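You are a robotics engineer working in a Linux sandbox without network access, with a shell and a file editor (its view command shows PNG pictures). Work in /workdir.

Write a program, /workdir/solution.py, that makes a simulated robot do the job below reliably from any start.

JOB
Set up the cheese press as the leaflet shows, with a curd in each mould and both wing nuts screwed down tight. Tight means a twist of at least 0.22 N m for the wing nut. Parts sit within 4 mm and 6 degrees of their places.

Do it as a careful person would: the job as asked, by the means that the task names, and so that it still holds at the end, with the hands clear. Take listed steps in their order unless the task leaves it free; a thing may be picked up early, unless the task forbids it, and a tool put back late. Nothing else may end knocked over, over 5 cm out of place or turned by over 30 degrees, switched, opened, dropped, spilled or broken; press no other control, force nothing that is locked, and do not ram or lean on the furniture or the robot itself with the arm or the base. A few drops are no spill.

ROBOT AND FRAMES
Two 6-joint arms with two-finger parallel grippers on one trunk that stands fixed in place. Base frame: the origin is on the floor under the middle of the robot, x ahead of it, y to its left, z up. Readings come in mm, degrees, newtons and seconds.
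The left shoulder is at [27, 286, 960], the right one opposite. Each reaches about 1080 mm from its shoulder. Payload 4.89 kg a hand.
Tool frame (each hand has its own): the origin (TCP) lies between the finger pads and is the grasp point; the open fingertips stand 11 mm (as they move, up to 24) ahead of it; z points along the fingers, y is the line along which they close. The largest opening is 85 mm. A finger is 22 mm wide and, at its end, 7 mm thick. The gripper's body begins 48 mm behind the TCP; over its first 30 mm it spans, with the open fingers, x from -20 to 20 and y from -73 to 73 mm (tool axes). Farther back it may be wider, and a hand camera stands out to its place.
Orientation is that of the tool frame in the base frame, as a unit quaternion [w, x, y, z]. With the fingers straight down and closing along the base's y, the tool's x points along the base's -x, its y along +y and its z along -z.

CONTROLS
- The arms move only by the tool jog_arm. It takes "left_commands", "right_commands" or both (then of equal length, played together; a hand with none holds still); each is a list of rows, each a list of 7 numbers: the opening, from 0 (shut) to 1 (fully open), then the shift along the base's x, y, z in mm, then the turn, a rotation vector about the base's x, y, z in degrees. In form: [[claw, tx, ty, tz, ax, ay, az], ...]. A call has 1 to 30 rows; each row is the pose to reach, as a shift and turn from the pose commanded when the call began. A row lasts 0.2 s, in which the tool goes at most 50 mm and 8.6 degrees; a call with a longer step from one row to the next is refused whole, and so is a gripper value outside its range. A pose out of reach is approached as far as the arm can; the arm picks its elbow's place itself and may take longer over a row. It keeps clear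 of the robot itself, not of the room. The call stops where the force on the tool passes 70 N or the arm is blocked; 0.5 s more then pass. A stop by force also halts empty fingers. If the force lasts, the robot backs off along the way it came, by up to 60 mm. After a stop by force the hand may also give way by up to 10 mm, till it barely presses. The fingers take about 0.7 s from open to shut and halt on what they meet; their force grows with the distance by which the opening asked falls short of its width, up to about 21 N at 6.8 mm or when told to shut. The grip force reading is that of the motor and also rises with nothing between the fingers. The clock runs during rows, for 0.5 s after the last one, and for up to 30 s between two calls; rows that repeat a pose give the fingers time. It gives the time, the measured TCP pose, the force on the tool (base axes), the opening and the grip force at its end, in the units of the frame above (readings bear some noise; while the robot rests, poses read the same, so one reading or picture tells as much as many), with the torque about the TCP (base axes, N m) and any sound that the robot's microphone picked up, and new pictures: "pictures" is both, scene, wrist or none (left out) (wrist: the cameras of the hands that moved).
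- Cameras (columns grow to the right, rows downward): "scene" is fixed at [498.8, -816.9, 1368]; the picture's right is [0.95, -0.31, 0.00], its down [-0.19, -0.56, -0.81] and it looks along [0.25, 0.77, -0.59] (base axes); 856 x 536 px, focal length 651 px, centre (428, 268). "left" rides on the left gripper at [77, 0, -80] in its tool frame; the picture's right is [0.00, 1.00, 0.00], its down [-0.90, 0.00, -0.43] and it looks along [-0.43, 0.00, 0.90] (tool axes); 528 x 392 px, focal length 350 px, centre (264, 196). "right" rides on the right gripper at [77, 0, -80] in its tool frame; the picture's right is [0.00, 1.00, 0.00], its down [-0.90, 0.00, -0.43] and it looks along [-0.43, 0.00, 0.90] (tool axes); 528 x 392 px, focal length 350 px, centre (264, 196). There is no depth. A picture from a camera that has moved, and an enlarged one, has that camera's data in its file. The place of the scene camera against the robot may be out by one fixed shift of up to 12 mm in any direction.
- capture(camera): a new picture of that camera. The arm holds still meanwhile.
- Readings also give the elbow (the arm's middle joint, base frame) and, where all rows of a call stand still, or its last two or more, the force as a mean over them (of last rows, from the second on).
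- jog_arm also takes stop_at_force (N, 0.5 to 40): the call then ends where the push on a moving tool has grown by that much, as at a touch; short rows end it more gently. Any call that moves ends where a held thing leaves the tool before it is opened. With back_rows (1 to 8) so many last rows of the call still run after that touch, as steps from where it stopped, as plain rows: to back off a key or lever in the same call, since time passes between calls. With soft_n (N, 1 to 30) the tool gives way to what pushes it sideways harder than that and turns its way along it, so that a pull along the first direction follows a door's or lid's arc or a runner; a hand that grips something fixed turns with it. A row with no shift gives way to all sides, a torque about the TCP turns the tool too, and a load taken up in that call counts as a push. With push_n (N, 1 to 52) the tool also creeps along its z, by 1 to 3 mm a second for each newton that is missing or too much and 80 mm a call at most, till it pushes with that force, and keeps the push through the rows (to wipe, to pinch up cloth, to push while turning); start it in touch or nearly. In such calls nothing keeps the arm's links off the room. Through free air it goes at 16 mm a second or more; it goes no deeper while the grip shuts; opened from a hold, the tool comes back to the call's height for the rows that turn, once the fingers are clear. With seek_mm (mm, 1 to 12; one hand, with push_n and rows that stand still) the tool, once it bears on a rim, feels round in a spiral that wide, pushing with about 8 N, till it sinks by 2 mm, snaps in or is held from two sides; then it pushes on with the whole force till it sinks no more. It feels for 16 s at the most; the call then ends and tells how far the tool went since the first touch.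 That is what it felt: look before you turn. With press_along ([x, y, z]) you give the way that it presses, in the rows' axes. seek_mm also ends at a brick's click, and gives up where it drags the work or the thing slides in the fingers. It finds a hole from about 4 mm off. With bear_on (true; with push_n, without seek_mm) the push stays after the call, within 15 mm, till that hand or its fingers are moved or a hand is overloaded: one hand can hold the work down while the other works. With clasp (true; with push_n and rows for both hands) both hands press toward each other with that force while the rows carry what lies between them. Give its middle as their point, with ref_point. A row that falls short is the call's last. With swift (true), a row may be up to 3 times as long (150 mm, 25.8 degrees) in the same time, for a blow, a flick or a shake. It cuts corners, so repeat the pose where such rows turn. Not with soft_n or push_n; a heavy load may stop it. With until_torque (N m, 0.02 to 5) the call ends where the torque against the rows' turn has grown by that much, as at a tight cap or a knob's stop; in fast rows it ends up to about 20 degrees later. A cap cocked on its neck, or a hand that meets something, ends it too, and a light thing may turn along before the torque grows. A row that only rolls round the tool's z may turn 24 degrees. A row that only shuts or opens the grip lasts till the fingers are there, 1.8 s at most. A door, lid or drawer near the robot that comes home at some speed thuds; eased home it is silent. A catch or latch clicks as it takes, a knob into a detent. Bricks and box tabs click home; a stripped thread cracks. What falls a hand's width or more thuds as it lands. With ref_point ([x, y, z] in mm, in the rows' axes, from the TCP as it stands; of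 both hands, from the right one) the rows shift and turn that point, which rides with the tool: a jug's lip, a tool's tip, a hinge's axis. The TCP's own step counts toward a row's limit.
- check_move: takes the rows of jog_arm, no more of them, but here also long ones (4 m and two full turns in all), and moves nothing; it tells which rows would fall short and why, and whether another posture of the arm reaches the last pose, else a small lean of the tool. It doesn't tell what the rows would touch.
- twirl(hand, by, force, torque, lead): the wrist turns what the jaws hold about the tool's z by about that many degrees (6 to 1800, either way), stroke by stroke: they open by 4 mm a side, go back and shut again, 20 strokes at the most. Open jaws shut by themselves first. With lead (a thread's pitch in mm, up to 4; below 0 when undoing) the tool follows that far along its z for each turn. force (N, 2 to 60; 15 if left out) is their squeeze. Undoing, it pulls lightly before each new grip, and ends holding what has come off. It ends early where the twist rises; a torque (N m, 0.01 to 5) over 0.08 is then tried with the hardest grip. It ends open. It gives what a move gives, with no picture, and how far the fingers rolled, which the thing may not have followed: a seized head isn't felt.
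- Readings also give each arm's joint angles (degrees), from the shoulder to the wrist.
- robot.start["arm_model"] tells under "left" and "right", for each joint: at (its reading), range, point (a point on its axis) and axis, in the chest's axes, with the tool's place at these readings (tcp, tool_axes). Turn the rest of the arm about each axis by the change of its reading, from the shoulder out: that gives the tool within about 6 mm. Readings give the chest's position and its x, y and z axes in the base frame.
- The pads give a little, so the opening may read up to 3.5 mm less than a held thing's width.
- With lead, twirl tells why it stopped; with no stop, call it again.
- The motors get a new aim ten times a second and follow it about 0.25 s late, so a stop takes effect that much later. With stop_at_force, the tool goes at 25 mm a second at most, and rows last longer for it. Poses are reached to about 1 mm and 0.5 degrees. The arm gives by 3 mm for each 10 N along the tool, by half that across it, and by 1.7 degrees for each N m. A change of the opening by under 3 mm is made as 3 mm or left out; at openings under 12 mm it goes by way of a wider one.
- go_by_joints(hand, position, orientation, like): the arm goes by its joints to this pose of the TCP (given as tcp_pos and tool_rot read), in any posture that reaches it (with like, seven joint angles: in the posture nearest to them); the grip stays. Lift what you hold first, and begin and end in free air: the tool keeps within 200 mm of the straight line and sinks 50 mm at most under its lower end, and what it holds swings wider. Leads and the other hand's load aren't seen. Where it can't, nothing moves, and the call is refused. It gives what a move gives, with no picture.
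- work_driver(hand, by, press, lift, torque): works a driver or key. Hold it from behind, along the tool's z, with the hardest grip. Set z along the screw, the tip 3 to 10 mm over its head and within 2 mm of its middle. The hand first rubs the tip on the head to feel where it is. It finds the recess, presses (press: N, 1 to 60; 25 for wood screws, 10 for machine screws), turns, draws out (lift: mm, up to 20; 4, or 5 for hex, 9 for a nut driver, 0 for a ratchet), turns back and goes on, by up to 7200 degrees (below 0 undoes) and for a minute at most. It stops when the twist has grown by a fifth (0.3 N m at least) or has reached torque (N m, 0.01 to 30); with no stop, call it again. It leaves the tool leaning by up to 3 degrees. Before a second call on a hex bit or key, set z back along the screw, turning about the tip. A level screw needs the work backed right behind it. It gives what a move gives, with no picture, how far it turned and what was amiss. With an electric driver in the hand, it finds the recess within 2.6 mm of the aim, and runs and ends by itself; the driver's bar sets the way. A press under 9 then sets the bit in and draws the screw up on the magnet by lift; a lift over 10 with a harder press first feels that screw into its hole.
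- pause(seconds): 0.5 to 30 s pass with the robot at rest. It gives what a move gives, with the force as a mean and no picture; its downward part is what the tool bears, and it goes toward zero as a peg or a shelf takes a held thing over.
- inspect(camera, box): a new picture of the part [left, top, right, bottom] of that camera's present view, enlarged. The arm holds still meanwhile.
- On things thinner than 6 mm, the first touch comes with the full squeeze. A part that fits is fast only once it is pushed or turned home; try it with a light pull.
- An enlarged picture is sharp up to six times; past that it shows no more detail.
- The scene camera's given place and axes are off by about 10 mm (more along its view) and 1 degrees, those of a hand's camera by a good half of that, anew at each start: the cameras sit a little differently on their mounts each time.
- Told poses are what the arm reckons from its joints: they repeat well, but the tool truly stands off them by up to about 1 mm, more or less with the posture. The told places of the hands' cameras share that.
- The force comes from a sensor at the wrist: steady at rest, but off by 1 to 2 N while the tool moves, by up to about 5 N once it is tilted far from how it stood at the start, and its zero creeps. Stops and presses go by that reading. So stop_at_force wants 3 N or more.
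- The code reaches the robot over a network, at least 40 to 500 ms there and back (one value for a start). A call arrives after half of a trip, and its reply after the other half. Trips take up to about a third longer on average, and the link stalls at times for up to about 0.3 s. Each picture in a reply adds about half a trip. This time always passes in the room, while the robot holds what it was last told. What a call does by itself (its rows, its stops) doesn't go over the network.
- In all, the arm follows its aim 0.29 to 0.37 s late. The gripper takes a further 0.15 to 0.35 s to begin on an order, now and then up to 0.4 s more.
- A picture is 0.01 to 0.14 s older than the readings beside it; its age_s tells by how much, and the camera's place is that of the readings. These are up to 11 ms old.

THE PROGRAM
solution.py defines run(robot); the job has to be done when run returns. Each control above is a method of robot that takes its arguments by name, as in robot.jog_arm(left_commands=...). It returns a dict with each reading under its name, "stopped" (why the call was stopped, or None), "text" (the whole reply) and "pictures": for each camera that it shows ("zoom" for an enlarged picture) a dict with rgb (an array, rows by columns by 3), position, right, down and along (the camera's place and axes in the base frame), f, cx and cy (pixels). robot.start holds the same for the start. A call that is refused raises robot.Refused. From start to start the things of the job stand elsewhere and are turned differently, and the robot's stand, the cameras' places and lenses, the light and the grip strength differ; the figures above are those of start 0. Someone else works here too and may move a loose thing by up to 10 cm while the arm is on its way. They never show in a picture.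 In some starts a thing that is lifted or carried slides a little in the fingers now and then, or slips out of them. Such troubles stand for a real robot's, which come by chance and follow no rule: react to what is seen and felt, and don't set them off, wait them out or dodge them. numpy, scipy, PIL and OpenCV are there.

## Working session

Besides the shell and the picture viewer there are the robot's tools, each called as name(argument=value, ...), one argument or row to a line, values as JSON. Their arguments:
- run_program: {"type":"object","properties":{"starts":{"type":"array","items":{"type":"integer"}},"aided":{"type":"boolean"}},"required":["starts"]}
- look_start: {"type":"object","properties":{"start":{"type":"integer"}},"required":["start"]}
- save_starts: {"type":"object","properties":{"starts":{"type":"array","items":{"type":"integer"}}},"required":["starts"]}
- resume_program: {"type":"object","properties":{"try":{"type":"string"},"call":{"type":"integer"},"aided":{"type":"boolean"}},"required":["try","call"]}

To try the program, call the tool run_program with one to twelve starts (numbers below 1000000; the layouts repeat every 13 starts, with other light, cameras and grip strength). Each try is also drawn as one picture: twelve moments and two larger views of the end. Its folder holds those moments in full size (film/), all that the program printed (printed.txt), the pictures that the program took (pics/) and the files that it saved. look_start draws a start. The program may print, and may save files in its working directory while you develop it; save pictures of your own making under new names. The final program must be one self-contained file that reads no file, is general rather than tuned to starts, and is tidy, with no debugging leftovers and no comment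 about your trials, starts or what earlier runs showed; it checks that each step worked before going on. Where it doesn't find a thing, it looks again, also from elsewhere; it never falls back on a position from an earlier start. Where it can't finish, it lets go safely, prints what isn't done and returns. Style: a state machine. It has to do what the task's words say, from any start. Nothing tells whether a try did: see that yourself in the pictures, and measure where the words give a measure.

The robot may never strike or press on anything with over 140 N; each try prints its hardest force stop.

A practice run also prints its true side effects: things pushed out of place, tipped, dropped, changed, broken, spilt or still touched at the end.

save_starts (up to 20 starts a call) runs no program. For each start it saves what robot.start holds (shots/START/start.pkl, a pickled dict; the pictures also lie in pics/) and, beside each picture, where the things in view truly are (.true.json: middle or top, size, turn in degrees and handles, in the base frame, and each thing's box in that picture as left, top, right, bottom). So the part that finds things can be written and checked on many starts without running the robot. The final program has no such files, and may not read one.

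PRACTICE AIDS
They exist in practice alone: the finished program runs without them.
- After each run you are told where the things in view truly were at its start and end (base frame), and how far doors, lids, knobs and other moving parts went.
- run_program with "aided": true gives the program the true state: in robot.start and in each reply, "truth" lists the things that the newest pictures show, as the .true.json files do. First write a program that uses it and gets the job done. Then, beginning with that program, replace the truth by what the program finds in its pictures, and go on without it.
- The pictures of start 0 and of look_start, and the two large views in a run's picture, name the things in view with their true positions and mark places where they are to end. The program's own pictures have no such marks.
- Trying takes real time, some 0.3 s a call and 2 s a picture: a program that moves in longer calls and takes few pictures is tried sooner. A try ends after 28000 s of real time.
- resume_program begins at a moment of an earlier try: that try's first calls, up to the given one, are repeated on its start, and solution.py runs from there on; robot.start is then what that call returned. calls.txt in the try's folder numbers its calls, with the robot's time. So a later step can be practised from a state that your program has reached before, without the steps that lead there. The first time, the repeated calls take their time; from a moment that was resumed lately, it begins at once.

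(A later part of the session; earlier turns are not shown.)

run_program(
  starts=[14,15,16,17,18,19,20,21,22,23,24,25],
  aided=true,
)

```text
start 14: the program ran to its end; ended at 1124 s after 539 calls; force stops 0; side effects: none; picture: runs/024_start14/film.png
truly, at the start (base frame, mm): cheese press base middle [867.0, -133.0, 839.0], turned -16.0 degrees; whey pan middle [1022.0, 151.0, 750.0], turned -59.0 degrees; cheese mould middle [886.0, 104.0, 771.0], turned -88.0 degrees; fresh curd middle [821.0, 5.0, 766.0], turned 28.0 degrees; press follower middle [756.0, 178.0, 761.0], turned 179.0 degrees; press spring middle [868.0, -441.0, 757.0], turned 79.0 degrees; cheese mould middle [793.0, 279.0, 766.0], turned 109.0 degrees; fresh curd middle [870.0, 225.0, 766.0], turned -71.0 degrees; press follower middle [962.0, 279.0, 755.0], turned 89.0 degrees; press spring middle [774.0, -291.0, 757.0], turned -128.0 degrees; wooden press bar middle [915.0, -365.0, 758.0], turned -90.0 degrees; red top bar middle [995.0, -365.0, 757.0], turned -90.0 degrees; wing nut middle [782.0, -416.0, 751.0], turned -118.0 degrees; wing nut middle [815.0, -329.0, 751.0], turned -85.0 degrees
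truly, at the end (base frame, mm): cheese press base middle [786.0, -80.0, 839.0], turned 90.0 degrees; whey pan middle [786.0, -80.0, 778.0], turned -89.0 degrees; cheese mould middle [787.0, -110.0, 803.0], turned -178.0 degrees; press follower middle [787.0, -111.0, 841.0], turned -61.0 degrees; press spring middle [786.0, -169.0, 889.0], turned 62.0 degrees; cheese mould middle [787.0, -48.0, 803.0], turned 63.0 degrees; press follower middle [787.0, -48.0, 841.0], turned 90.0 degrees; press spring middle [786.0, 9.0, 889.0], turned 144.0 degrees; wooden press bar middle [786.0, -79.0, 867.0], turned -90.0 degrees; red top bar middle [787.0, -80.0, 910.0], turned -90.0 degrees; wing nut middle [786.0, -170.0, 927.0], turned 69.0 degrees; wing nut middle [785.0, 10.0, 928.0], turned 20.0 degrees
placed 13 tight 2 troubles 0 reviews 0 losses 0 drags 0 failed 0 handlings 19 real 2118

start 15: the program ran to its end; ended at 1689 s after 755 calls; force stops 0; side effects: none; picture: runs/024_start15/film.png
truly, at the start (base frame, mm): cheese press base middle [777.0, 43.0, 839.0], turned -148.0 degrees; whey pan middle [951.0, 321.0, 749.0], turned 166.0 degrees; cheese mould middle [809.0, 221.0, 771.0], turned -89.0 degrees; fresh curd middle [690.0, 204.0, 766.0], turned 165.0 degrees; press follower middle [716.0, 374.0, 761.0], turned 101.0 degrees; press spring middle [672.0, -115.0, 757.0], turned -102.0 degrees; cheese mould middle [731.0, 297.0, 771.0], turned -68.0 degrees; fresh curd middle [652.0, 353.0, 766.0], turned -81.0 degrees; press follower middle [851.0, 429.0, 756.0], turned 52.0 degrees; press spring middle [710.0, -205.0, 757.0], turned -68.0 degrees; wooden press bar middle [820.0, -209.0, 758.0], turned -89.0 degrees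; red top bar middle [900.0, -208.0, 757.0], turned -89.0 degrees; wing nut middle [756.0, -213.0, 751.0], turned -99.0 degrees; wing nut middle [676.0, -280.0, 751.0], turned -166.0 degrees; blue work board middle [797.0, 45.0, 740.0], turned -89.0 degrees
truly, at the end (base frame, mm): cheese press base middle [758.0, 34.0, 839.0], turned 122.0 degrees; whey pan middle [759.0, 34.0, 778.0], turned -58.0 degrees; cheese mould middle [776.0, 6.0, 803.0], turned 153.0 degrees; press follower middle [776.0, 6.0, 841.0], turned -62.0 degrees; press spring middle [711.0, 109.0, 888.0], turned -131.0 degrees; cheese mould middle [742.0, 60.0, 803.0], turned -77.0 degrees; press follower middle [742.0, 60.0, 841.0], turned 104.0 degrees; press spring middle [805.0, -41.0, 889.0], turned 170.0 degrees; wooden press bar middle [759.0, 34.0, 867.0], turned 122.0 degrees; red top bar middle [758.0, 33.0, 909.0], turned 122.0 degrees; wing nut middle [806.0, -42.0, 928.0], turned 164.0 degrees; wing nut middle [711.0, 110.0, 927.0], turned 148.0 degrees
placed 13 tight 2 troubles 2 reviews 4 losses 2 drags 0 failed 0 handlings 23 real 2751

start 16: the program ran to its end; ended at 1459 s after 736 calls; force stops 0; side effects: none; picture: runs/024_start16/film.png
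truly, at the start (base frame, mm): cheese press base middle [836.0, 60.0, 839.0], turned -173.0 degrees; whey pan middle [950.0, 260.0, 750.0], turned -90.0 degrees; cheese mould middle [738.0, 397.0, 771.0], turned 116.0 degrees; fresh curd middle [770.0, 205.0, 766.0], turned -90.0 degrees; press follower middle [810.0, 425.0, 756.0], turned -90.0 degrees; press spring middle [757.0, -273.0, 757.0], turned 21.0 degrees; cheese mould middle [635.0, 304.0, 755.0], turned -89.0 degrees; fresh curd middle [845.0, 219.0, 766.0], turned -10.0 degrees; press follower middle [1007.0, 408.0, 757.0], turned -163.0 degrees; press spring middle [993.0, -145.0, 757.0], turned 90.0 degrees; wooden press bar middle [865.0, -215.0, 758.0], turned -90.0 degrees; red top bar middle [945.0, -215.0, 757.0], turned -90.0 degrees; wing nut middle [718.0, -109.0, 751.0], turned -159.0 degrees; wing nut middle [726.0, -174.0, 751.0], turned -125.0 degrees
truly, at the end (base frame, mm): cheese press base middle [802.0, 10.0, 839.0], turned 120.0 degrees; whey pan middle [803.0, 10.0, 778.0], turned 120.0 degrees; cheese mould middle [819.0, -17.0, 803.0], turned 26.0 degrees; press follower middle [818.0, -16.0, 841.0], turned -180.0 degrees; press spring middle [758.0, 87.0, 888.0], turned -159.0 degrees; cheese mould middle [787.0, 38.0, 803.0], turned -80.0 degrees; press follower middle [787.0, 37.0, 841.0], turned 72.0 degrees; press spring middle [848.0, -68.0, 889.0], turned 144.0 degrees; wooden press bar middle [802.0, 10.0, 867.0], turned 120.0 degrees; red top bar middle [802.0, 9.0, 910.0], turned 120.0 degrees; wing nut middle [758.0, 88.0, 927.0], turned -71.0 degrees; wing nut middle [846.0, -69.0, 928.0], turned 136.0 degrees
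placed 13 tight 2 troubles 4 reviews 3 losses 4 drags 1 failed 0 handlings 25 real 2319

start 17: the program ran to its end; ended at 1162 s after 566 calls; force stops 0; side effects: none; picture: runs/024_start17/film.png
truly, at the start (base frame, mm): cheese press base middle [847.0, 2.0, 839.0], turned 180.0 degrees; whey pan middle [990.0, 345.0, 750.0], turned -37.0 degrees; cheese mould middle [703.0, 119.0, 771.0], turned 18.0 degrees; fresh curd middle [770.0, 155.0, 766.0], turned -90.0 degrees; press follower middle [682.0, 215.0, 756.0], turned -66.0 degrees; press spring middle [806.0, -247.0, 757.0], turned 154.0 degrees; cheese mould middle [730.0, 336.0, 771.0], turned 38.0 degrees; fresh curd middle [852.0, 261.0, 766.0], turned -5.0 degrees; press follower middle [879.0, 352.0, 761.0], turned 149.0 degrees; press spring middle [1021.0, -193.0, 740.0], turned 90.0 degrees; wooden press bar middle [865.0, -265.0, 758.0], turned -90.0 degrees; red top bar middle [945.0, -265.0, 757.0], turned -90.0 degrees; wing nut middle [777.0, -191.0, 751.0], turned 57.0 degrees; wing nut middle [727.0, -276.0, 751.0], turned -67.0 degrees
truly, at the end (base frame, mm): cheese press base middle [756.0, -42.0, 839.0], turned 90.0 degrees; whey pan middle [756.0, -42.0, 778.0], turned -90.0 degrees; cheese mould middle [757.0, -75.0, 803.0], turned 124.0 degrees; press follower middle [758.0, -75.0, 841.0], turned 60.0 degrees; wing nut middle [748.0, -350.0, 751.0], turned -82.0 degrees; wing nut middle [728.0, -245.0, 750.0], turned -79.0 degrees
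placed 11 tight 0 troubles 0 reviews 5 losses 8 drags 0 failed 0 handlings 17 real 1467

start 18: the program ran to its end; ended at 1279 s after 553 calls; force stops 0; side effects: none; picture: runs/024_start18/film.png
truly, at the start (base frame, mm): cheese press base middle [731.0, -3.0, 839.0], turned -8.0 degrees; whey pan middle [927.0, 149.0, 750.0], turned -63.0 degrees; cheese mould middle [585.0, 177.0, 755.0], turned -89.0 degrees; fresh curd middle [720.0, 155.0, 766.0], turned -90.0 degrees; press follower middle [792.0, 169.0, 761.0], turned 159.0 degrees; press spring middle [735.0, -160.0, 757.0], turned -54.0 degrees; cheese mould middle [686.0, 305.0, 771.0], turned -177.0 degrees; fresh curd middle [720.0, 235.0, 766.0], turned -90.0 degrees; press follower middle [829.0, 404.0, 749.0], turned -143.0 degrees; press spring middle [672.0, -200.0, 757.0], turned -76.0 degrees; wooden press bar middle [815.0, -265.0, 758.0], turned -90.0 degrees; red top bar middle [895.0, -265.0, 757.0], turned -90.0 degrees; wing nut middle [955.0, -184.0, 740.0], turned -176.0 degrees; wing nut middle [743.0, -226.0, 751.0], turned -49.0 degrees; blue work board middle [795.0, -10.0, 740.0], turned -90.0 degrees
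truly, at the end (base frame, mm): cheese press base middle [710.0, -8.0, 839.0], turned -92.0 degrees; whey pan middle [710.0, -7.0, 778.0], turned -92.0 degrees; cheese mould middle [711.0, 26.0, 803.0], turned 1.0 degrees; press follower middle [708.0, -38.0, 841.0], turned -85.0 degrees; press spring middle [714.0, 81.0, 889.0], turned -83.0 degrees; cheese mould middle [708.0, -38.0, 803.0], turned -150.0 degrees; press follower middle [710.0, 25.0, 841.0], turned 155.0 degrees; wooden press bar middle [711.0, -7.0, 867.0], turned 88.0 degrees; red top bar middle [711.0, -8.0, 910.0], turned 87.0 degrees; wing nut middle [956.0, -184.0, 740.0], turned -175.0 degrees; wing nut middle [695.0, -239.0, 751.0], turned -77.0 degrees
placed 11 tight 0 troubles 1 reviews 3 losses 9 drags 0 failed 0 handlings 23 real 1636

start 19: the program ran to its end; ended at 1296 s after 613 calls; force stops 0; side effects: none; picture: runs/024_start19/film.png
truly, at the start (base frame, mm): cheese press base middle [807.0, -90.0, 839.0], turned 2.0 degrees; whey pan middle [1001.0, 90.0, 748.0], turned 89.0 degrees; cheese mould middle [856.0, 148.0, 771.0], turned 178.0 degrees; fresh curd middle [828.0, 77.0, 766.0], turned 92.0 degrees; press follower middle [828.0, 221.0, 761.0], turned -62.0 degrees; press spring middle [734.0, -375.0, 757.0], turned 45.0 degrees; cheese mould middle [637.0, 243.0, 755.0], turned 87.0 degrees; fresh curd middle [648.0, 80.0, 751.0], turned 91.0 degrees; press follower middle [912.0, 309.0, 761.0], turned -169.0 degrees; press spring middle [807.0, -276.0, 757.0], turned 82.0 degrees; wooden press bar middle [865.0, -315.0, 758.0], turned -90.0 degrees; red top bar middle [945.0, -315.0, 757.0], turned -90.0 degrees; wing nut middle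 [994.0, -288.0, 751.0], turned 32.0 degrees; wing nut middle [790.0, -400.0, 751.0], turned 23.0 degrees
truly, at the end (base frame, mm): cheese press base middle [756.0, -98.0, 839.0], turned -89.0 degrees; whey pan middle [756.0, -98.0, 778.0], turned 91.0 degrees; cheese mould middle [757.0, -130.0, 803.0], turned 147.0 degrees; press follower middle [757.0, -130.0, 841.0], turned 29.0 degrees; press spring middle [758.0, -186.0, 889.0], turned 43.0 degrees; cheese mould middle [756.0, -67.0, 803.0], turned 87.0 degrees; press follower middle [755.0, -67.0, 841.0], turned 12.0 degrees; press spring middle [755.0, -10.0, 889.0], turned 14.0 degrees; wooden press bar middle [757.0, -98.0, 867.0], turned -89.0 degrees; red top bar middle [757.0, -98.0, 910.0], turned -89.0 degrees; wing nut middle [755.0, -8.0, 935.0], turned 46.0 degrees; wing nut middle [730.0, -394.0, 751.0], turned -77.0 degrees
placed 12 tight 0 troubles 2 reviews 3 losses 8 drags 0 failed 0 handlings 26 real 1637

start 20: the program ran to its end; ended at 1830 s after 709 calls; force stops 0; side effects: cp curd1 broken; picture: runs/024_start20/film.png
truly, at the start (base frame, mm): cheese press base middle [850.0, -13.0, 839.0], turned -90.0 degrees; whey pan middle [868.0, 401.0, 738.0], turned -173.0 degrees; cheese mould middle [841.0, 159.0, 771.0], turned -102.0 degrees; fresh curd middle [776.0, 153.0, 766.0], turned -90.0 degrees; press follower middle [732.0, 82.0, 761.0], turned -70.0 degrees; press spring middle [997.0, -162.0, 757.0], turned -19.0 degrees; cheese mould middle [852.0, 288.0, 771.0], turned 154.0 degrees; fresh curd middle [654.0, 188.0, 751.0], turned 90.0 degrees; press follower middle [934.0, 236.0, 761.0], turned -114.0 degrees; press spring middle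 [780.0, -169.0, 757.0], turned 123.0 degrees; wooden press bar middle [869.0, -268.0, 758.0], turned -90.0 degrees; red top bar middle [949.0, -268.0, 757.0], turned -90.0 degrees; wing nut middle [726.0, -197.0, 751.0], turned 117.0 degrees; wing nut middle [721.0, -304.0, 751.0], turned -108.0 degrees
truly, at the end (base frame, mm): cheese press base middle [827.0, -31.0, 839.0], turned -62.0 degrees; whey pan middle [827.0, -32.0, 778.0], turned 118.0 degrees; cheese mould middle [843.0, -60.0, 803.0], turned 1.0 degrees; press follower middle [843.0, -61.0, 840.0], turned -26.0 degrees; press spring middle [784.0, 49.0, 888.0], turned -93.0 degrees; cheese mould middle [812.0, -4.0, 803.0], turned -102.0 degrees; press follower middle [812.0, -5.0, 838.0], turned 139.0 degrees; press spring middle [869.0, -110.0, 888.0], turned 164.0 degrees; wooden press bar middle [827.0, -31.0, 866.0], turned 118.0 degrees; red top bar middle [828.0, -32.0, 909.0], turned 118.0 degrees; wing nut middle [869.0, -111.0, 927.0], turned 148.0 degrees; wing nut middle [784.0, 48.0, 927.0], turned 92.0 degrees
placed 13 tight 2 troubles 7 reviews 3 losses 2 drags 0 failed 0 handlings 23 real 3028

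start 21: the program ran to its end; ended at 970 s after 423 calls; force stops 0; side effects: none; picture: runs/024_start21/film.png
truly, at the start (base frame, mm): cheese press base middle [821.0, -1.0, 839.0], turned 3.0 degrees; whey pan middle [900.0, 202.0, 750.0], turned -90.0 degrees; cheese mould middle [651.0, 40.0, 771.0], turned -136.0 degrees; fresh curd middle [785.0, 131.0, 766.0], turned 92.0 degrees; press follower middle [733.0, 341.0, 761.0], turned -124.0 degrees; press spring middle [967.0, -324.0, 740.0], turned -89.0 degrees; cheese mould middle [671.0, 129.0, 771.0], turned 53.0 degrees; fresh curd middle [655.0, 215.0, 766.0], turned -43.0 degrees; press follower middle [912.0, 318.0, 761.0], turned 151.0 degrees; press spring middle [762.0, -293.0, 757.0], turned -55.0 degrees; wooden press bar middle [812.0, -272.0, 758.0], turned -90.0 degrees; red top bar middle [892.0, -272.0, 757.0], turned -90.0 degrees; wing nut middle [684.0, -348.0, 751.0], turned -31.0 degrees; wing nut middle [670.0, -272.0, 751.0], turned -82.0 degrees
truly, at the end (base frame, mm): cheese press base middle [755.0, -97.0, 839.0], turned 59.0 degrees; whey pan middle [755.0, -97.0, 778.0], turned -121.0 degrees; cheese mould middle [739.0, -124.0, 803.0], turned 57.0 degrees; press follower middle [739.0, -125.0, 841.0], turned 115.0 degrees; press spring middle [967.0, -324.0, 740.0], turned -89.0 degrees; cheese mould middle [772.0, -69.0, 803.0], turned -157.0 degrees; press follower middle [772.0, -68.0, 841.0], turned -135.0 degrees; press spring middle [762.0, -293.0, 757.0], turned -55.0 degrees; wooden press bar middle [812.0, -272.0, 758.0], turned -90.0 degrees; red top bar middle [892.0, -272.0, 757.0], turned -90.0 degrees; wing nut middle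 [682.0, -346.0, 751.0], turned -31.0 degrees; wing nut middle [670.0, -268.0, 751.0], turned -82.0 degrees
placed 7 tight 0 troubles 2 reviews 8 losses 2 drags 2 failed 0 handlings 11 real 1325

start 22: the program ran to its end; ended at 1542 s after 757 calls; force stops 0; side effects: none; picture: runs/024_start22/film.png
truly, at the start (base frame, mm): cheese press base middle [824.0, -40.0, 839.0], turned -6.0 degrees; whey pan middle [937.0, 263.0, 750.0], turned 118.0 degrees; cheese mould middle [657.0, 251.0, 771.0], turned 97.0 degrees; fresh curd middle [757.0, 79.0, 766.0], turned -17.0 degrees; press follower middle [800.0, 142.0, 761.0], turned 0.0 degrees; press spring middle [943.0, -215.0, 757.0], turned 80.0 degrees; cheese mould middle [739.0, 269.0, 771.0], turned -141.0 degrees; fresh curd middle [595.0, 55.0, 751.0], turned -87.0 degrees; press follower middle [820.0, 270.0, 761.0], turned -78.0 degrees; press spring middle [976.0, -377.0, 740.0], turned -94.0 degrees; wooden press bar middle [815.0, -315.0, 758.0], turned -90.0 degrees; red top bar middle [895.0, -315.0, 757.0], turned -90.0 degrees; wing nut middle [752.0, -352.0, 751.0], turned 92.0 degrees; wing nut middle [762.0, -294.0, 751.0], turned 106.0 degrees; blue work board middle [795.0, -60.0, 740.0], turned -90.0 degrees
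truly, at the end (base frame, mm): cheese press base middle [720.0, -112.0, 839.0], turned 87.0 degrees; whey pan middle [720.0, -112.0, 778.0], turned 87.0 degrees; cheese mould middle [718.0, -144.0, 803.0], turned 109.0 degrees; press follower middle [718.0, -143.0, 841.0], turned -154.0 degrees; press spring middle [725.0, -23.0, 888.0], turned 125.0 degrees; cheese mould middle [722.0, -80.0, 803.0], turned -39.0 degrees; press follower middle [721.0, -80.0, 841.0], turned 129.0 degrees; press spring middle [715.0, -199.0, 889.0], turned 81.0 degrees; wooden press bar middle [720.0, -111.0, 867.0], turned -93.0 degrees; red top bar middle [721.0, -111.0, 909.0], turned -93.0 degrees; wing nut middle [715.0, -201.0, 928.0], turned 127.0 degrees; wing nut middle [726.0, -22.0, 927.0], turned 58.0 degrees
placed 13 tight 2 troubles 2 reviews 2 losses 3 drags 0 failed 2 handlings 28 real 2685

start 23: the program ran to its end; ended at 1148 s after 557 calls; force stops 0; side effects: none; picture: runs/024_start23/film.png
truly, at the start (base frame, mm): cheese press base middle [827.0, 36.0, 839.0], turned 19.0 degrees; whey pan middle [908.0, 425.0, 748.0], turned 92.0 degrees; cheese mould middle [737.0, 380.0, 771.0], turned -94.0 degrees; fresh curd middle [799.0, 203.0, 766.0], turned 124.0 degrees; press follower middle [705.0, 308.0, 761.0], turned 86.0 degrees; press spring middle [818.0, -268.0, 757.0], turned 151.0 degrees; cheese mould middle [717.0, 209.0, 771.0], turned -109.0 degrees; fresh curd middle [801.0, 276.0, 766.0], turned -145.0 degrees; press follower middle [986.0, 423.0, 756.0], turned 98.0 degrees; press spring middle [908.0, -290.0, 757.0], turned 180.0 degrees; wooden press bar middle [865.0, -215.0, 758.0], turned -90.0 degrees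; red top bar middle [945.0, -215.0, 757.0], turned -90.0 degrees; wing nut middle [726.0, -209.0, 751.0], turned 121.0 degrees; wing nut middle [740.0, -296.0, 751.0], turned 56.0 degrees
truly, at the end (base frame, mm): cheese press base middle [745.0, -19.0, 839.0], turned -89.0 degrees; whey pan middle [746.0, -19.0, 778.0], turned 91.0 degrees; cheese mould middle [745.0, 13.0, 803.0], turned -154.0 degrees; press follower middle [747.0, -51.0, 841.0], turned 132.0 degrees; press spring middle [744.0, 69.0, 889.0], turned 19.0 degrees; cheese mould middle [746.0, -50.0, 803.0], turned 132.0 degrees; press follower middle [745.0, 13.0, 841.0], turned 97.0 degrees; press spring middle [747.0, -107.0, 889.0], turned 64.0 degrees; wooden press bar middle [745.0, -19.0, 867.0], turned 90.0 degrees; red top bar middle [746.0, -19.0, 910.0], turned -89.0 degrees; wing nut middle [744.0, 71.0, 927.0], turned 161.0 degrees; wing nut middle [746.0, -109.0, 928.0], turned -47.0 degrees
placed 13 tight 2 troubles 0 reviews 0 losses 3 drags 0 failed 0 handlings 19 real 2077

start 24: the program ran to its end; ended at 1222 s after 539 calls; force stops 0; side effects: none; picture: runs/024_start24/film.png
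truly, at the start (base frame, mm): cheese press base middle [792.0, -68.0, 839.0], turned -90.0 degrees; whey pan middle [915.0, 84.0, 750.0], turned 75.0 degrees; cheese mould middle [648.0, 150.0, 771.0], turned -173.0 degrees; fresh curd middle [692.0, 37.0, 766.0], turned 94.0 degrees; press follower middle [688.0, 263.0, 761.0], turned -163.0 degrees; press spring middle [768.0, -259.0, 757.0], turned -37.0 degrees; cheese mould middle [766.0, 248.0, 771.0], turned 130.0 degrees; fresh curd middle [677.0, -37.0, 766.0], turned -142.0 degrees; press follower middle [858.0, 344.0, 749.0], turned 89.0 degrees; press spring middle [714.0, -399.0, 757.0], turned -90.0 degrees; wooden press bar middle [813.0, -323.0, 758.0], turned -90.0 degrees; red top bar middle [893.0, -322.0, 757.0], turned -90.0 degrees; wing nut middle [958.0, -293.0, 739.0], turned 162.0 degrees; wing nut middle [711.0, -347.0, 751.0], turned -64.0 degrees; blue work board middle [792.0, -68.0, 740.0], turned -90.0 degrees
truly, at the end (base frame, mm): cheese press base middle [792.0, -69.0, 839.0], turned -90.0 degrees; whey pan middle [792.0, -69.0, 778.0], turned 90.0 degrees; cheese mould middle [791.0, -101.0, 803.0], turned -142.0 degrees; press follower middle [791.0, -101.0, 841.0], turned -73.0 degrees; cheese mould middle [792.0, -38.0, 803.0], turned 70.0 degrees; press follower middle [792.0, -39.0, 841.0], turned -151.0 degrees; press spring middle [793.0, -157.0, 889.0], turned 134.0 degrees; wooden press bar middle [793.0, -69.0, 867.0], turned -90.0 degrees; red top bar middle [793.0, -69.0, 910.0], turned -90.0 degrees; wing nut middle [792.0, 21.0, 928.0], turned 76.0 degrees; wing nut middle [792.0, -159.0, 927.0], turned -64.0 degrees
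placed 13 tight 2 troubles 1 reviews 1 losses 0 drags 1 failed 0 handlings 17 real 2228

start 25: the program ran to its end; ended at 1340 s after 596 calls; force stops 0; side effects: none; picture: runs/024_start25/film.png
truly, at the start (base frame, mm): cheese press base middle [812.0, -106.0, 839.0], turned 178.0 degrees; whey pan middle [920.0, 83.0, 750.0], turned 92.0 degrees; cheese mould middle [633.0, 198.0, 755.0], turned 94.0 degrees; fresh curd middle [834.0, 47.0, 766.0], turned 27.0 degrees; press follower middle [699.0, 39.0, 761.0], turned -162.0 degrees; press spring middle [817.0, -285.0, 757.0], turned 96.0 degrees; cheese mould middle [821.0, 215.0, 771.0], turned -51.0 degrees; fresh curd middle [811.0, 339.0, 751.0], turned 2.0 degrees; press follower middle [950.0, 263.0, 761.0], turned 81.0 degrees; press spring middle [747.0, -328.0, 757.0], turned -120.0 degrees; wooden press bar middle [875.0, -333.0, 758.0], turned -88.0 degrees; red top bar middle [955.0, -331.0, 757.0], turned -88.0 degrees; wing nut middle [807.0, -329.0, 751.0], turned -177.0 degrees; wing nut middle [800.0, -371.0, 751.0], turned 38.0 degrees; blue work board middle [848.0, -78.0, 740.0], turned -88.0 degrees
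truly, at the end (base frame, mm): cheese press base middle [746.0, -130.0, 839.0], turned -86.0 degrees; whey pan middle [747.0, -129.0, 778.0], turned 94.0 degrees; cheese mould middle [746.0, -98.0, 803.0], turned -60.0 degrees; press follower middle [749.0, -160.0, 841.0], turned -128.0 degrees; press spring middle [741.0, -41.0, 889.0], turned 85.0 degrees; cheese mould middle [749.0, -161.0, 803.0], turned -32.0 degrees; press follower middle [746.0, -99.0, 841.0], turned 28.0 degrees; press spring middle [752.0, -218.0, 889.0], turned 54.0 degrees; wooden press bar middle [746.0, -130.0, 867.0], turned 94.0 degrees; red top bar middle [747.0, -129.0, 910.0], turned -86.0 degrees; wing nut middle [740.0, -40.0, 928.0], turned 34.0 degrees; wing nut middle [752.0, -220.0, 928.0], turned -89.0 degrees
placed 13 tight 2 troubles 0 reviews 0 losses 0 drags 0 failed 0 handlings 21 real 2353
```

```bash
cd /workdir/runs; for s in 15 16 17 18 19 20 21 22 23 24; do echo "=== $s"; grep -E '\*\*|stop:' 024_start$s/log.txt | cut -c1-150 | awk '{k=$0; sub(/^\[[0-9]+ [0-9]+s\] */,"",k); if(k==p){printf " %s]", $1} else {printf "\n%s", $0}; p=k}'; echo; done
```

```text
=== 15

[96 235s] ** The mould stuck 4.2 mm over its seat.
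[102 243s] ** The mould stuck 4.1 mm over its seat.
[108 250s] ** The mould stuck 14.7 mm over its seat.
[114 257s] ** The mould stuck 13.1 mm over its seat.
[120 264s] ** The mould stuck 13.6 mm over its seat.
[227 497s]    stop: stopped in row 8 (right hand): the held thing left the tool; the commanded pose is now the [0.9, 0.4, 0.3] w 0.0 
[227 497s] ** Trouble: the right hand did not arrive (stopped in row 8 (right hand): the held thing left the tool; the commanded pose is now the measu
[378 849s] ** The wing nut is not where it was.
[490 1103s]    stop: stopped in row 18 (right hand): the held thing left the tool; the commanded pose is now th [1.5, 4.6, 0.8] w 18.4 
[490 1103s] ** Trouble: the right hand did not arrive (stopped in row 18 (right hand): the held thing left the tool; the commanded pose is now the mea
[542 1218s] ** The wing nut is not where it was.
[729 1625s]    stop: stopped in row 14 (right hand): the torque grew by the amount asked; the commanded pose is [1.0, 0.7, -0.1] w 23.6 
[741 1654s]    stop: stopped in row 14 (right hand): the torque grew by the amount asked; the commanded pose is [1.1, 1.9, 0.4] w 19.2 
[749 1671s]    stop: stopped in row 9 (right hand): the torque grew by the amount asked; the commanded pose is  [-0.9, 1.0, 0.2] w 23.2 
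[755 1689s] ** The press is set up and both wing nuts are tight.
=== 16

[56 122s] ** The pan is not where it was.
[156 315s]    stop: stopped in row 8 (left hand): the held thing left the tool; the commanded pose is now the  [0.3, 0.3, -0.5] w 39.2 
[156 315s] ** Trouble: the left hand did not arrive (stopped in row 8 (left hand): the held thing left the tool; the commanded pose is now the measure
[159 322s] ** Trouble: the curd doesn't show in the fingers [162]
[348 697s]    stop: stopped in row 16 (right hand): the held thing left the tool; the commanded pose is now th [0.1, 0.3, -0.7] w 0.0 
[348 697s] ** Trouble: the right hand did not arrive (stopped in row 16 (right hand): the held thing left the tool; the commanded pose is now the meas
[399 796s] ** The wing nut is not where it was. [457] [497]
[715 1410s]    stop: stopped in row 12 (right hand): the torque grew by the amount asked; the commanded pose is [-0.7, 0.2, -0.6] w 21.9 
[721 1424s]    stop: stopped in row 30 (right hand): the torque grew by the amount asked; the commanded pose is [1.7, -0.4, -0.9] w 19.7 
[730 1442s]    stop: stopped in row 9 (right hand): the torque grew by the amount asked; the commanded pose is  [3.1, -0.9, -1.0] w 22.4 
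[736 1459s] ** The press is set up and both wing nuts are tight.
=== 17

[223 474s] ** The spring is not where it was. [279] [289] [332] [368] [378] [422]
[533 1100s] ** The wing nut is not where it was.
[566 1162s] ** Not done: a wing nut is not fitted; a wing nut is not fitted; a wing nut is not tight; a wing nut is not tight.
=== 18

[164 397s] ** The follower is not where it was.
[264 635s]    stop: stopped in row 6 (right hand): the held thing left the tool; the commanded pose is now the [-0.6, 0.2, 0.4] w 0.0 
[264 635s] ** Trouble: the right hand did not arrive (stopped in row 6 (right hand): the held thing left the tool; the commanded pose is now the measu
[334 787s] ** The wing nut is not where it was. [358] [382] [431] [455] [479] [503] [552]
[553 1279s] ** Not done: a wing nut is not fitted; a wing nut is not fitted; a wing nut is not tight; a wing nut is not tight.
=== 19

[71 174s] ** The pan stuck 3.6 mm over its seat.
[77 180s] ** The pan stuck 3.4 mm over its seat.
[160 356s] ** The curd is not where it was.
[322 704s] ** The wing nut is not where it was. [345]
[362 785s]    stop: stopped in row 22 (right hand): the held thing left the tool; the commanded pose is now th [0.3, -0.1, 0.3] w 0.0 ['heard: thud']
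[362 785s] ** Trouble: the right hand did not arrive (stopped in row 22 (right hand): the held thing left the tool; the commanded pose is now the meas
[451 960s] ** The wing nut is not where it was. [500] [523] [546]
[561 1187s]    stop: stopped in row 6 (right hand): the held thing left the tool; the commanded pose is now the [-0.1, -0.9, -1.0] w 0.0 
[561 1187s] ** Trouble: the right hand did not arrive (stopped in row 6 (right hand): the held thing left the tool; the commanded pose is now the meas
[612 1290s] ** The wing nut is not where it was.
[613 1296s] ** Not done: a wing nut is not fitted; a wing nut is not tight; a wing nut is not tight.
=== 20

[64 183s]    stop: stopped in row 6 (left hand): the held thing left the tool; the commanded pose is now the  [-0.4, -0.2, -0.9] w 0.0 
[64 183s] ** Trouble: the left hand did not arrive (stopped in row 6 (left hand): the held thing left the tool; the commanded pose is now the measured
[102 292s] ** The pan is not where it was.
[167 446s]    stop: stopped in row 5 (left hand): the held thing left the tool; the commanded pose is now the  [0.3, -0.7, -0.8] w 39.2 
[167 446s] ** Trouble: the left hand did not arrive (stopped in row 5 (left hand): the held thing left the tool; the commanded pose is now the measure
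[170 454s] ** Trouble: the curd doesn't show in the fingers [173]
[236 633s]    stop: stopped in row 21 (left hand): the held thing left the tool; the commanded pose is now the [3.0, 1.6, 2.8] w 38.4 
[236 633s] ** Trouble: the left hand did not arrive (stopped in row 21 (left hand): the held thing left the tool; the commanded pose is now the measur
[239 639s] ** Trouble: the left hand did not arrive (None) [241]
[443 1158s] ** The wing nut is not where it was.
[695 1791s]    stop: stopped in row 28 (right hand): the torque grew by the amount asked; the commanded pose is [2.8, -0.1, 0.4] w 22.1 
[703 1810s]    stop: stopped in row 10 (right hand): the torque grew by the amount asked; the commanded pose is [1.8, 0.9, -1.0] w 22.7 
[709 1830s] ** The press is set up and both wing nuts are tight.
=== 21

[110 279s] ** The pan is not where it was.
[312 707s] ** Trouble: no way to take the wooden bar
[349 791s] ** The wooden bar is not where it was.
[422 966s] ** Trouble: no way to take the wooden bar
[423 970s] ** Not done: a wooden bar is not fitted; a spring is not fitted; a spring is not fitted; a red bar is not fitted; a wing nut is not fitted;
=== 22

[315 660s] ** The wing nut is not where it was.
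[329 691s] ** The fingers did not get the wing nut.
[335 700s] ** The wing nut is not where it was.
[351 736s] ** Trouble: the wing nut has left the fingers
[461 947s] ** The fingers did not get the wing nut.
[467 956s] ** The wing nut is not where it was.
[485 996s] ** Trouble: the wing nut has left the fingers
[737 1496s]    stop: stopped in row 14 (right hand): the torque grew by the amount asked; the commanded pose is [-1.6, -0.9, 1.0] w 19.1 
[743 1513s]    stop: stopped in row 30 (right hand): the torque grew by the amount asked; the commanded pose is [0.2, -2.2, 1.2] w 22.0 
[751 1528s]    stop: stopped in row 10 (right hand): the torque grew by the amount asked; the commanded pose is [0.5, -0.3, 1.4] w 21.1 
[757 1542s] ** The press is set up and both wing nuts are tight.
=== 23

[61 149s] ** The pan is not where it was.
[312 655s] ** The wing nut is not where it was. [335]
[542 1111s]    stop: stopped in row 9 (right hand): the torque grew by the amount asked; the commanded pose is  [1.9, -1.9, 0.4] w 23.9 
[550 1126s]    stop: stopped in row 9 (right hand): the torque grew by the amount asked; the commanded pose is  [0.7, 0.2, 0.1] w 22.1 
[557 1148s] ** The press is set up and both wing nuts are tight.
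=== 24

[474 1073s]    stop: stopped in row 14 (right hand): the torque grew by the amount asked; the commanded pose is [-0.8, -0.2, -0.2] w 22.1 
[477 1078s] ** Trouble: the wing nut is not where it was
[525 1190s]    stop: stopped in row 25 (right hand): the torque grew by the amount asked; the commanded pose is [1.3, -1.4, -1.8] w 21.2 
[533 1207s]    stop: stopped in row 9 (right hand): the torque grew by the amount asked; the commanded pose is  [-1.0, -1.3, -1.1] w 21.6 
[539 1222s] ** The press is set up and both wing nuts are tight.
```

```bash
cd /workdir/runs; sl(){ awk -F'[[ ]' -v a=$2 -v b=$3 '$2>=a && $2<=b' $1/log.txt | cut -c1-${4:-175}; }; sl 024_start20 150 245 | grep -v 'search [^c]'
```

```text
[151 413s] FIT_IN mould [852.4 289.2 796.5]
[152 413s]    fit#33 base 0.48/0.80 moved [-0.6  0.4  0. ] 0.1 tilt 0.0 z 0.1 ERR [ 0.   1.1 -0.2] tilt 0
[153 413s]    held#34 mould 0.91 [ 0.1 -0.   0.2] [-0.  -0.3 -0. ] | 0.91 [ 0.3 -0.   0.1] [-0.  -0.2 -0. ] ERR [ 0.5  0.2 -0.3] tilt 0
[153 413s]    fit#35 pan 0.71/0.87 moved [ 0.4 -0.3  0. ] 0.1 tilt 0.0 z 28.1 ERR [ 0.3  1.  -0.1] tilt 0
[155 419s]    feel left 3.6 [-0.2  0.1  0.8]
[156 421s]    fingers 65 64.8 N 0.0 Tz 0.04 [-0.2 -0.2 -0.1]
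[157 423s] CHECK_FITTED mould [816.   -3.5 802.5]
[158 423s]    fit#36 mould 0.84/0.94 moved [-0.2  0.3  0.5] 0.3 tilt 0.3 z 32.6 ERR [0.8 0.8 0. ] tilt 0
[158 423s] LOCATE curd [775.8 153.8 765.9]
[160 428s]    fit#37 curd 0.77/0.83 moved [ 0.5  0.1 -0.2] 0.0 tilt 0.0 z 0.1 ERR [ 0.3  0.9 -0.2] tilt 0
[160 428s] TAKE curd [776.3 153.9 765.8]
[160 428s]    grasp left lean 10 cost 0.4 [773.6 153.9 797.9] 42.0 56.0 0 release lean 10 [844.2 -57.8 858.2]
[162 434s]    fit#38 curd 0.82/0.84 moved [ 0.5 -0.5  0. ] 0.0 tilt 0.0 z 0.1 ERR [ 0.8  0.4 -0.2] tilt 0
[162 434s]    fit#39 curd 0.77/0.80 moved [ 0.  -0.4  0.4] 0.0 tilt 0.0 z 0.5 ERR [0.3 0.5 0.2] tilt 0
[163 439s]    feel left None [ 0.9  0.2 -0.6]
[164 440s]    fingers 40 41.3 N 6.7 Tz 0.06 [ 0.7  0.2 -0.4]
[165 443s] CARRY curd [776.3 153.5 766.2]
[166 443s]    held#40 curd 0.81 [-0.1  0.1  0.1] [-0.3  0.1  0. ] | 0.62 [ 2.2  0.1 -2.2] [-0.1 -7.5  0. ] ERR [1.5 0.5 0.5] tilt 0
[167 446s]    stop: stopped in row 5 (left hand): the held thing left the tool; the commanded pose is now the  [0.3, -0.7, -0.8] w 39.2 
[167 446s] ** Trouble: the left hand did not arrive (stopped in row 5 (left hand): the held thing left the tool; the commanded pose is now the measured one)
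[167 446s] RECOVER curd [776.5 153.5 790.5]
[168 447s] SET_ASIDE curd [776.5 153.5 790.5]
[170 454s]    held#41 curd 0.10 [ 0.  -0.   0.1] [-0.  -0.1  0. ] | 0.17 [-5.8 -0.  -3.2] [-0.   7.9  0. ] ERR [ 2.9 38.  19.9] tilt 0
[170 454s] ** Trouble: the curd doesn't show in the fingers
[170 454s] RECOVER curd [779.1 191.1 786. ]
[171 456s] SET_ASIDE curd [779.1 191.1 786. ]
[173 459s]    held#42 curd 0.12 [ 0. -0.  0.] [-0.   0.1  0. ] | 0.16 [-5.8 -0.  -3.2] [ 0.  8. -0.] ERR [ 2.8 37.7 19.7] tilt 0
[173 459s] ** Trouble: the curd doesn't show in the fingers
[173 459s] RECOVER curd [778.8 190.4 785.7]
[174 462s]    feel left 23.2 [0.8 1.6 1.9]
[175 463s]    fingers 56 56.3 N 0.0 Tz 0.03 [0.4 1.  1.4]
[176 466s] REVIEW curd [779.1 190.7 780.9]
[208 537s]    fit#43 base 0.77/0.77 moved [ 0.   0.1 -0.3] 0.1 tilt 0.0 z -0.2 ERR [ 0.1  1.2 -0.5] tilt 0
[208 537s]    fit#44 base 0.77/0.77 moved [ 0.   0.  -0.1] 0.0 tilt 0.0 z -0.3 ERR [ 0.1  1.2 -0.6] tilt 0
[208 537s]    search curd 2  4s [('0.78', [776.0, 153.0, 766.0], 0), ('0.65', [654.0, 189.0, 750.0], 90)]
[208 537s] LOCATE curd [775.8 153.4 766.1]
[210 562s]    fit#45 curd 0.77/0.82 moved [ 0.3 -0.2 -0.1] 0.0 tilt 0.0 z 0.4 ERR [0.  1.1 0. ] tilt 0
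[210 562s] TAKE curd [776.  153.2 766. ]
[210 562s]    grasp left lean 10 cost 0.4 [777.4 150.8 798.2] 42.0 56.0 0 release lean 10 [844.2 -57.7 858. ]
[212 568s]    fit#46 curd 0.79/0.84 moved [-0.3  0.4 -0.1] 0.0 tilt 0.0 z 0.3 ERR [-0.3  1.6 -0. ] tilt 0
[212 568s]    fit#47 curd 0.76/0.80 moved [-0.1  0.1  0.3] 0.0 tilt 0.0 z 0.6 ERR [-0.1  1.2  0.3] tilt 0
[213 573s]    feel left None [-0.5  1.5 -0.1]
[214 574s]    fingers 40 41.3 N 7.0 Tz 0.04 [-0.8  1.  -0.4]
[215 577s] CARRY curd [775.9 153.2 766.3]
[216 577s]    held#48 curd 0.83 [-0.2  0.   0.1] [ 0.1 -0.1 -0. ] | 0.86 [-0.5 -0.1  0.6] [ 0.  0. -0.] ERR [-0.5  0.6  0.5] tilt 0
[218 587s] FIT_IN curd [775.5 153.6 791.5]
[219 587s]    fit#49 base 0.58/0.82 moved [ 0.7 -0.6  0. ] 0.2 tilt 0.0 z -0.2 ERR [ 0.7  0.6 -0.5] tilt 0
[220 587s]    held#50 curd 0.79 [-0.1  0.1  0.1] [ 0.   0.1 -0. ] | 0.53 [ 7.4 -0.1 -6.7] [-0.1  6.1  0. ] ERR [0.6 0.5 0.3] tilt 0
[220 587s]    fit#51 mould 0.69/0.88 moved [-0.4  0.5  0. ] 0.0 tilt 0.0 z 31.8 ERR [ 0.6  0.8 -0.8] tilt 0
[222 594s]    feel left None [ 0.6  1.  -0.6]
[223 596s]    fingers 56 56.0 N 0.2 Tz 0.05 [0.7 1.  0. ]
[224 598s] CHECK_FITTED curd [846.6 -59.2 797.5]
[225 598s]    fit#52 curd 0.66/0.88 moved [-0.1 -0.5 -0. ] 0.0 tilt 0.0 z 31.8 ERR [ 0.5  0.3 -0.5] tilt 0
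[225 598s] LOCATE curd [653.9 188.9 750.4]
[229 608s]    fit#53 curd 0.74/0.75 moved [ 0.2 -0.3  0.2] 0.1 tilt 90.3 z 9.0 ERR [ 0.1  0.7 -0.4] tilt 90
[229 608s] TAKE curd [654.1 188.7 750.6]
[229 608s]    grasp left lean 40 cost 1.6 [642.8 188.7 761.6] 42.0 56.0 1 release lean 50 [741.  214.5 776.9]
[231 617s]    fit#54 curd 0.76/0.81 moved [ 0.7 -0.1 -0. ] 0.1 tilt 90.3 z 9.0 ERR [ 0.8  0.5 -0.4] tilt 90
[231 617s]    fit#55 curd 0.75/0.75 moved [ 0.  -0.1  0.1] 0.1 tilt 90.1 z 9.1 ERR [ 0.1  0.6 -0.3] tilt 90
[232 622s]    feel left None [ 1.2 -0.9 -0.8]
[233 625s]    fingers 40 41.3 N 8.8 Tz 0.24 [ 0.8 -1.2 -1. ]
[234 627s] CARRY curd [654.1 188.6 750.7]
[235 627s]    held#56 curd 0.70 [-0.2 -0.3 -0.1] [-0.2  0.2 -0.2] SLID 0.83 [-1.2 -0.2  0.9] [-0.1  0.  -0.2] ERR [ 1.9  0.4 -0.3] tilt 90
[235 627s] SET_ASIDE curd [655.9 188.4 775.7]
[236 633s]    stop: stopped in row 21 (left hand): the held thing left the tool; the commanded pose is now the [3.0, 1.6, 2.8] w 38.4 
[236 633s] ** Trouble: the left hand did not arrive (stopped in row 21 (left hand): the held thing left the tool; the commanded pose is now the measured one)
[236 633s] RECOVER curd [655.9 188.4 775.7]
[237 635s] SET_ASIDE curd [655.9 188.4 775.7]
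[239 639s] ** Trouble: the left hand did not arrive (None)
[239 639s] RECOVER curd [655.9 188.4 775.7]
[241 642s] ** Trouble: the left hand did not arrive (None)
[241 642s] RECOVER curd [655.9 188.4 775.7]
[242 644s]    feel left 39.3 [3.7 1.5 4.1]
[243 646s]    fingers 56 56.8 N 0.1 Tz -0.16 [2.9 1.4 2.8]
[244 648s] REVIEW curd [733.9 207.  797. ]
```

```bash
cd /workdir/runs; for d in 022_start* 024_start*; do echo -n "$d: "; grep -E 'fingers 40 ' $d/log.txt | awk '{printf "%s/%sN  ", $5, $7}'; grep -m1 -E 'fingers 0 ' $d/log.txt | awk '{printf "   full %s", $7}'; echo; done; sl(){ awk -F'[[ ]' -v a=$2 -v b=$3 '$2>=a && $2<=b' $1/log.txt | cut -c1-${4:-175}; }; sl 024_start20 276 312 | grep -v 'search [^c]'; sed -n '234,245p' 024_start20/calls.txt | cut -c1-200; ls 024_start20 024_start20/film | head -30
```

```text
022_start1: 41.1/5.1N  41.1/4.2N  41.1/5.7N     full 35.9
022_start10: 41.7/2.9N  41.2/4.7N  40.0/0.1N     full 25.7
022_start11: 41.8/4.8N  41.0/4.4N  40.0/0.0N     full 27.0
022_start12: 41.3/5.9N  41.3/5.2N  41.3/6.8N  40.0/0.0N     full 32.6
022_start2: 40.8/5.4N  41.3/5.9N  40.0/0.1N     full 39.2
022_start3: 41.3/2.7N  41.3/3.0N  40.2/0.2N     full 24.1
022_start4: 40.7/5.2N  41.2/6.7N  40.0/0.1N     full 40.6
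022_start5: 41.2/5.3N  41.2/5.9N  40.0/0.0N     full 22.0
022_start6: 41.3/5.1N  41.3/6.9N  41.3/5.1N  40.0/0.1N     full 35.2
022_start7: 41.2/5.5N  41.2/4.6N  41.2/4.4N  39.9/0.1N     full 35.5
022_start8: 41.2/3.6N  41.2/2.9N  40.0/0.0N     full 20.5
022_start9:    full 27.2
024_start14: 41.2/4.8N  41.2/5.4N  41.2/3.7N  40.0/0.0N     full 28.9
024_start15: 40.8/4.3N  41.2/4.3N  40.0/0.1N     full 25.6
024_start16: 41.3/7.9N  41.3/4.9N  41.3/3.9N  40.0/0.1N     full 30.7
024_start17: 41.7/4.0N  41.1/6.6N  39.9/0.0N     full 23.4
024_start18: 41.8/3.9N  41.8/3.7N  40.0/0.0N  40.0/0.0N     full 33.0
024_start19: 41.3/6.4N  41.6/4.7N  41.3/4.1N  39.9/0.1N     full 31.6
024_start20: 41.3/6.7N  41.3/7.0N  41.3/8.8N  41.3/6.8N  39.7/0.0N     full 44.3
024_start21: 41.2/3.5N  41.2/4.5N     full 23.7
024_start22: 41.1/6.9N  41.1/6.4N  40.7/5.4N  39.6/0.1N     full 44.8
024_start23: 41.2/5.7N  41.2/4.9N  40.0/0.1N     full 22.5
024_start24: 41.2/5.0N  41.2/3.2N  39.9/0.0N     full 30.6
024_start25: 41.1/4.2N  41.1/3.9N  41.1/4.3N  39.9/0.0N     full 22.1
[276 719s]    fit#57 base 0.76/0.77 moved [-0.6  0.7  0. ] 0.2 tilt 0.0 z -0.1 ERR [ 0.1  1.3 -0.5] tilt 0
[276 719s]    fit#58 base 0.76/0.77 moved [-0.  0. -0.] 0.0 tilt 0.0 z -0.1 ERR [ 0.1  1.3 -0.5] tilt 0
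[276 719s]    search curd 1  3s [('0.74', [752.0, 210.0, 763.0], 0)]
[276 719s] LOCATE curd [752.2 210.4 763.1]
[278 741s]    fit#59 curd 0.71/0.75 moved [ 0.5 -0.2 -0.2] 0.0 tilt 0.0 z -2.7 ERR [ 0.7  0.3 -1. ] tilt 0
[278 741s] TAKE curd [752.7 210.3 763. ]
[278 741s]    grasp left lean 0 cost 0.0 [752.7 210.3 795.3] 42.0 56.0 0 release lean 0 [816.   -2.9 856.4]
[280 750s]    fit#60 curd 0.65/0.67 moved [-0.5 -0.2 -0.1] 0.0 tilt 0.0 z -2.8 ERR [ 0.2  0.1 -1.1] tilt 0
[280 750s]    fit#61 curd 0.66/0.68 moved [-0.1 -0.1  0.1] 0.0 tilt 0.0 z -2.6 ERR [ 0.5  0.2 -0.9] tilt 0
[281 755s]    feel left None [ 0.4  0.7 -0.6]
[282 756s]    fingers 40 41.3 N 6.8 Tz 0.04 [ 1.1  0.  -0.4]
[283 759s] CARRY curd [752.5 210.2 763.1]
[284 759s]    held#62 curd 0.65 [-0.1 -0.   0.2] [-0.1  0.7  0. ] | 0.24 [ 0.2  0.  11.9] [  0.  -22.5   0. ] ERR [ 0.6 -0.  -1.5] tilt 0
[286 768s] FIT_IN curd [752.6 210.  787.5]
[287 768s]    fit#63 base 0.70/0.78 moved [ 0.2 -0.2  0. ] 0.0 tilt 0.0 z -0.1 ERR [ 0.3  1.1 -0.5] tilt 0
[288 768s]    held#64 curd 0.70 [-0.   0.1  0.5] [-0.1  0.6  0. ] | 0.60 [ 5.9  0.2 -4.6] [0.  5.9 0. ] ERR [ 0.2 -0.1 -1.2] tilt 0
[288 768s]    fit#65 mould 0.81/0.83 moved [-0.7 -0.1  0. ] 0.0 tilt 0.0 z 31.9 ERR [ 0.4  0.8 -0.7] tilt 0
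[290 775s]    feel left None [ 0.7 -0.1 -0.8]
[291 777s]    fingers 56 55.7 N 0.0 Tz 0.04 [ 0.6  0.  -0.7]
[292 779s] CHECK_FITTED curd [815.4  -3.2 797.6]
[293 779s]    fit#66 curd 0.53/0.56 moved [-0.7  0.9 -0.1] 0.0 tilt 0.0 z 31.8 ERR [-0.2  1.7  1.5] tilt 0
[298 796s]    fit#67 curd 0.81/0.84 moved [-0.8 -0.3 -3. ] 0.4 tilt 0.4 z 28.9 ERR [-0.3  0.5 -1.5] tilt 0
[298 796s] LOCATE follower [732.5  82.9 760.8]
[301 805s]    fit#68 follower 0.88/0.90 moved [ 0.3 -0.3  0. ] 0.0 tilt 0.0 z 0.5 ERR [ 0.7  0.6 -0.2] tilt 0
[301 805s] TAKE follower [732.7  82.6 760.8]
[301 805s]    grasp left lean 10 cost 0.4 [732.7  85.2 786.2] 22.0 36.0 0 release lean 10 [844.5 -56.8 865.5]
[303 811s]    fit#69 follower 0.84/0.85 moved [ 0.3 -0.1 -0. ] 0.0 tilt 0.0 z 0.5 ERR [ 1.1  0.5 -0.2] tilt 0
[303 811s]    fit#70 follower 0.85/0.86 moved [ 0.2 -0.1 -0.2] 0.0 tilt 0.0 z 0.4 ERR [ 0.9  0.5 -0.4] tilt 0
[304 816s]    feel left None [0.2 0.2 0. ]
[305 818s]    fingers 0 22.1 N 44.1 Tz 0.05 [0.1 0.2 0.2]
[306 820s] CARRY follower [732.9  82.5 760.6]
[307 820s]    held#71 follower 0.83 [-0.2 -0.  -0.6] [-0.1  0.9  0. ] | 0.69 [-1.6 -0.   1.2] [ 0.   8.2 -0. ] ERR [0.2 0.2 0.1] tilt 0
[309 830s] FIT_IN follower [733.2  82.2 786.1]
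[310 830s]    fit#72 base 0.60/0.84 moved [ 0.3 -0.2  0. ] 0.0 tilt 0.0 z -0.1 ERR [ 0.6  0.9 -0.4] tilt 0
[311 830s]    held#73 follower 0.76 [-0.1  0.  -0.5] [-0.  -0.1  0. ] | 0.60 [ 6.2 -0.  -1.7] [ 0.1 -2.1 -0. ] ERR [ 0.8  0.2 -0.1] tilt 1
[311 830s]    fit#74 mould 0.70/0.87 moved [ 0.4 -0.3  0. ] 0.0 tilt 0.0 z 31.9 ERR [ 1.   0.8 -0.8] tilt 0
234 627.0 s jog_arm
235 627.5 s inspect
236 633.4 s jog_arm
237 635.2 s jog_arm
238 637.5 s jog_arm
239 639.0 s jog_arm
240 640.8 s jog_arm
241 642.2 s jog_arm
242 643.7 s jog_arm
243 645.8 s jog_arm
244 647.8 s jog_arm
245 652.2 s jog_arm
024_start20:
calls.txt
film
film.png
log.txt
ov
pics
printed.txt
solution.py
st

024_start20/film:
00_0s.png
01_40s.png
02_126s.png
03_183s.png
04_288s.png
05_410s.png
06_660s.png
07_920s.png
08_1134s.png
09_1324s.png
10_1633s.png
11_1830s.png
```

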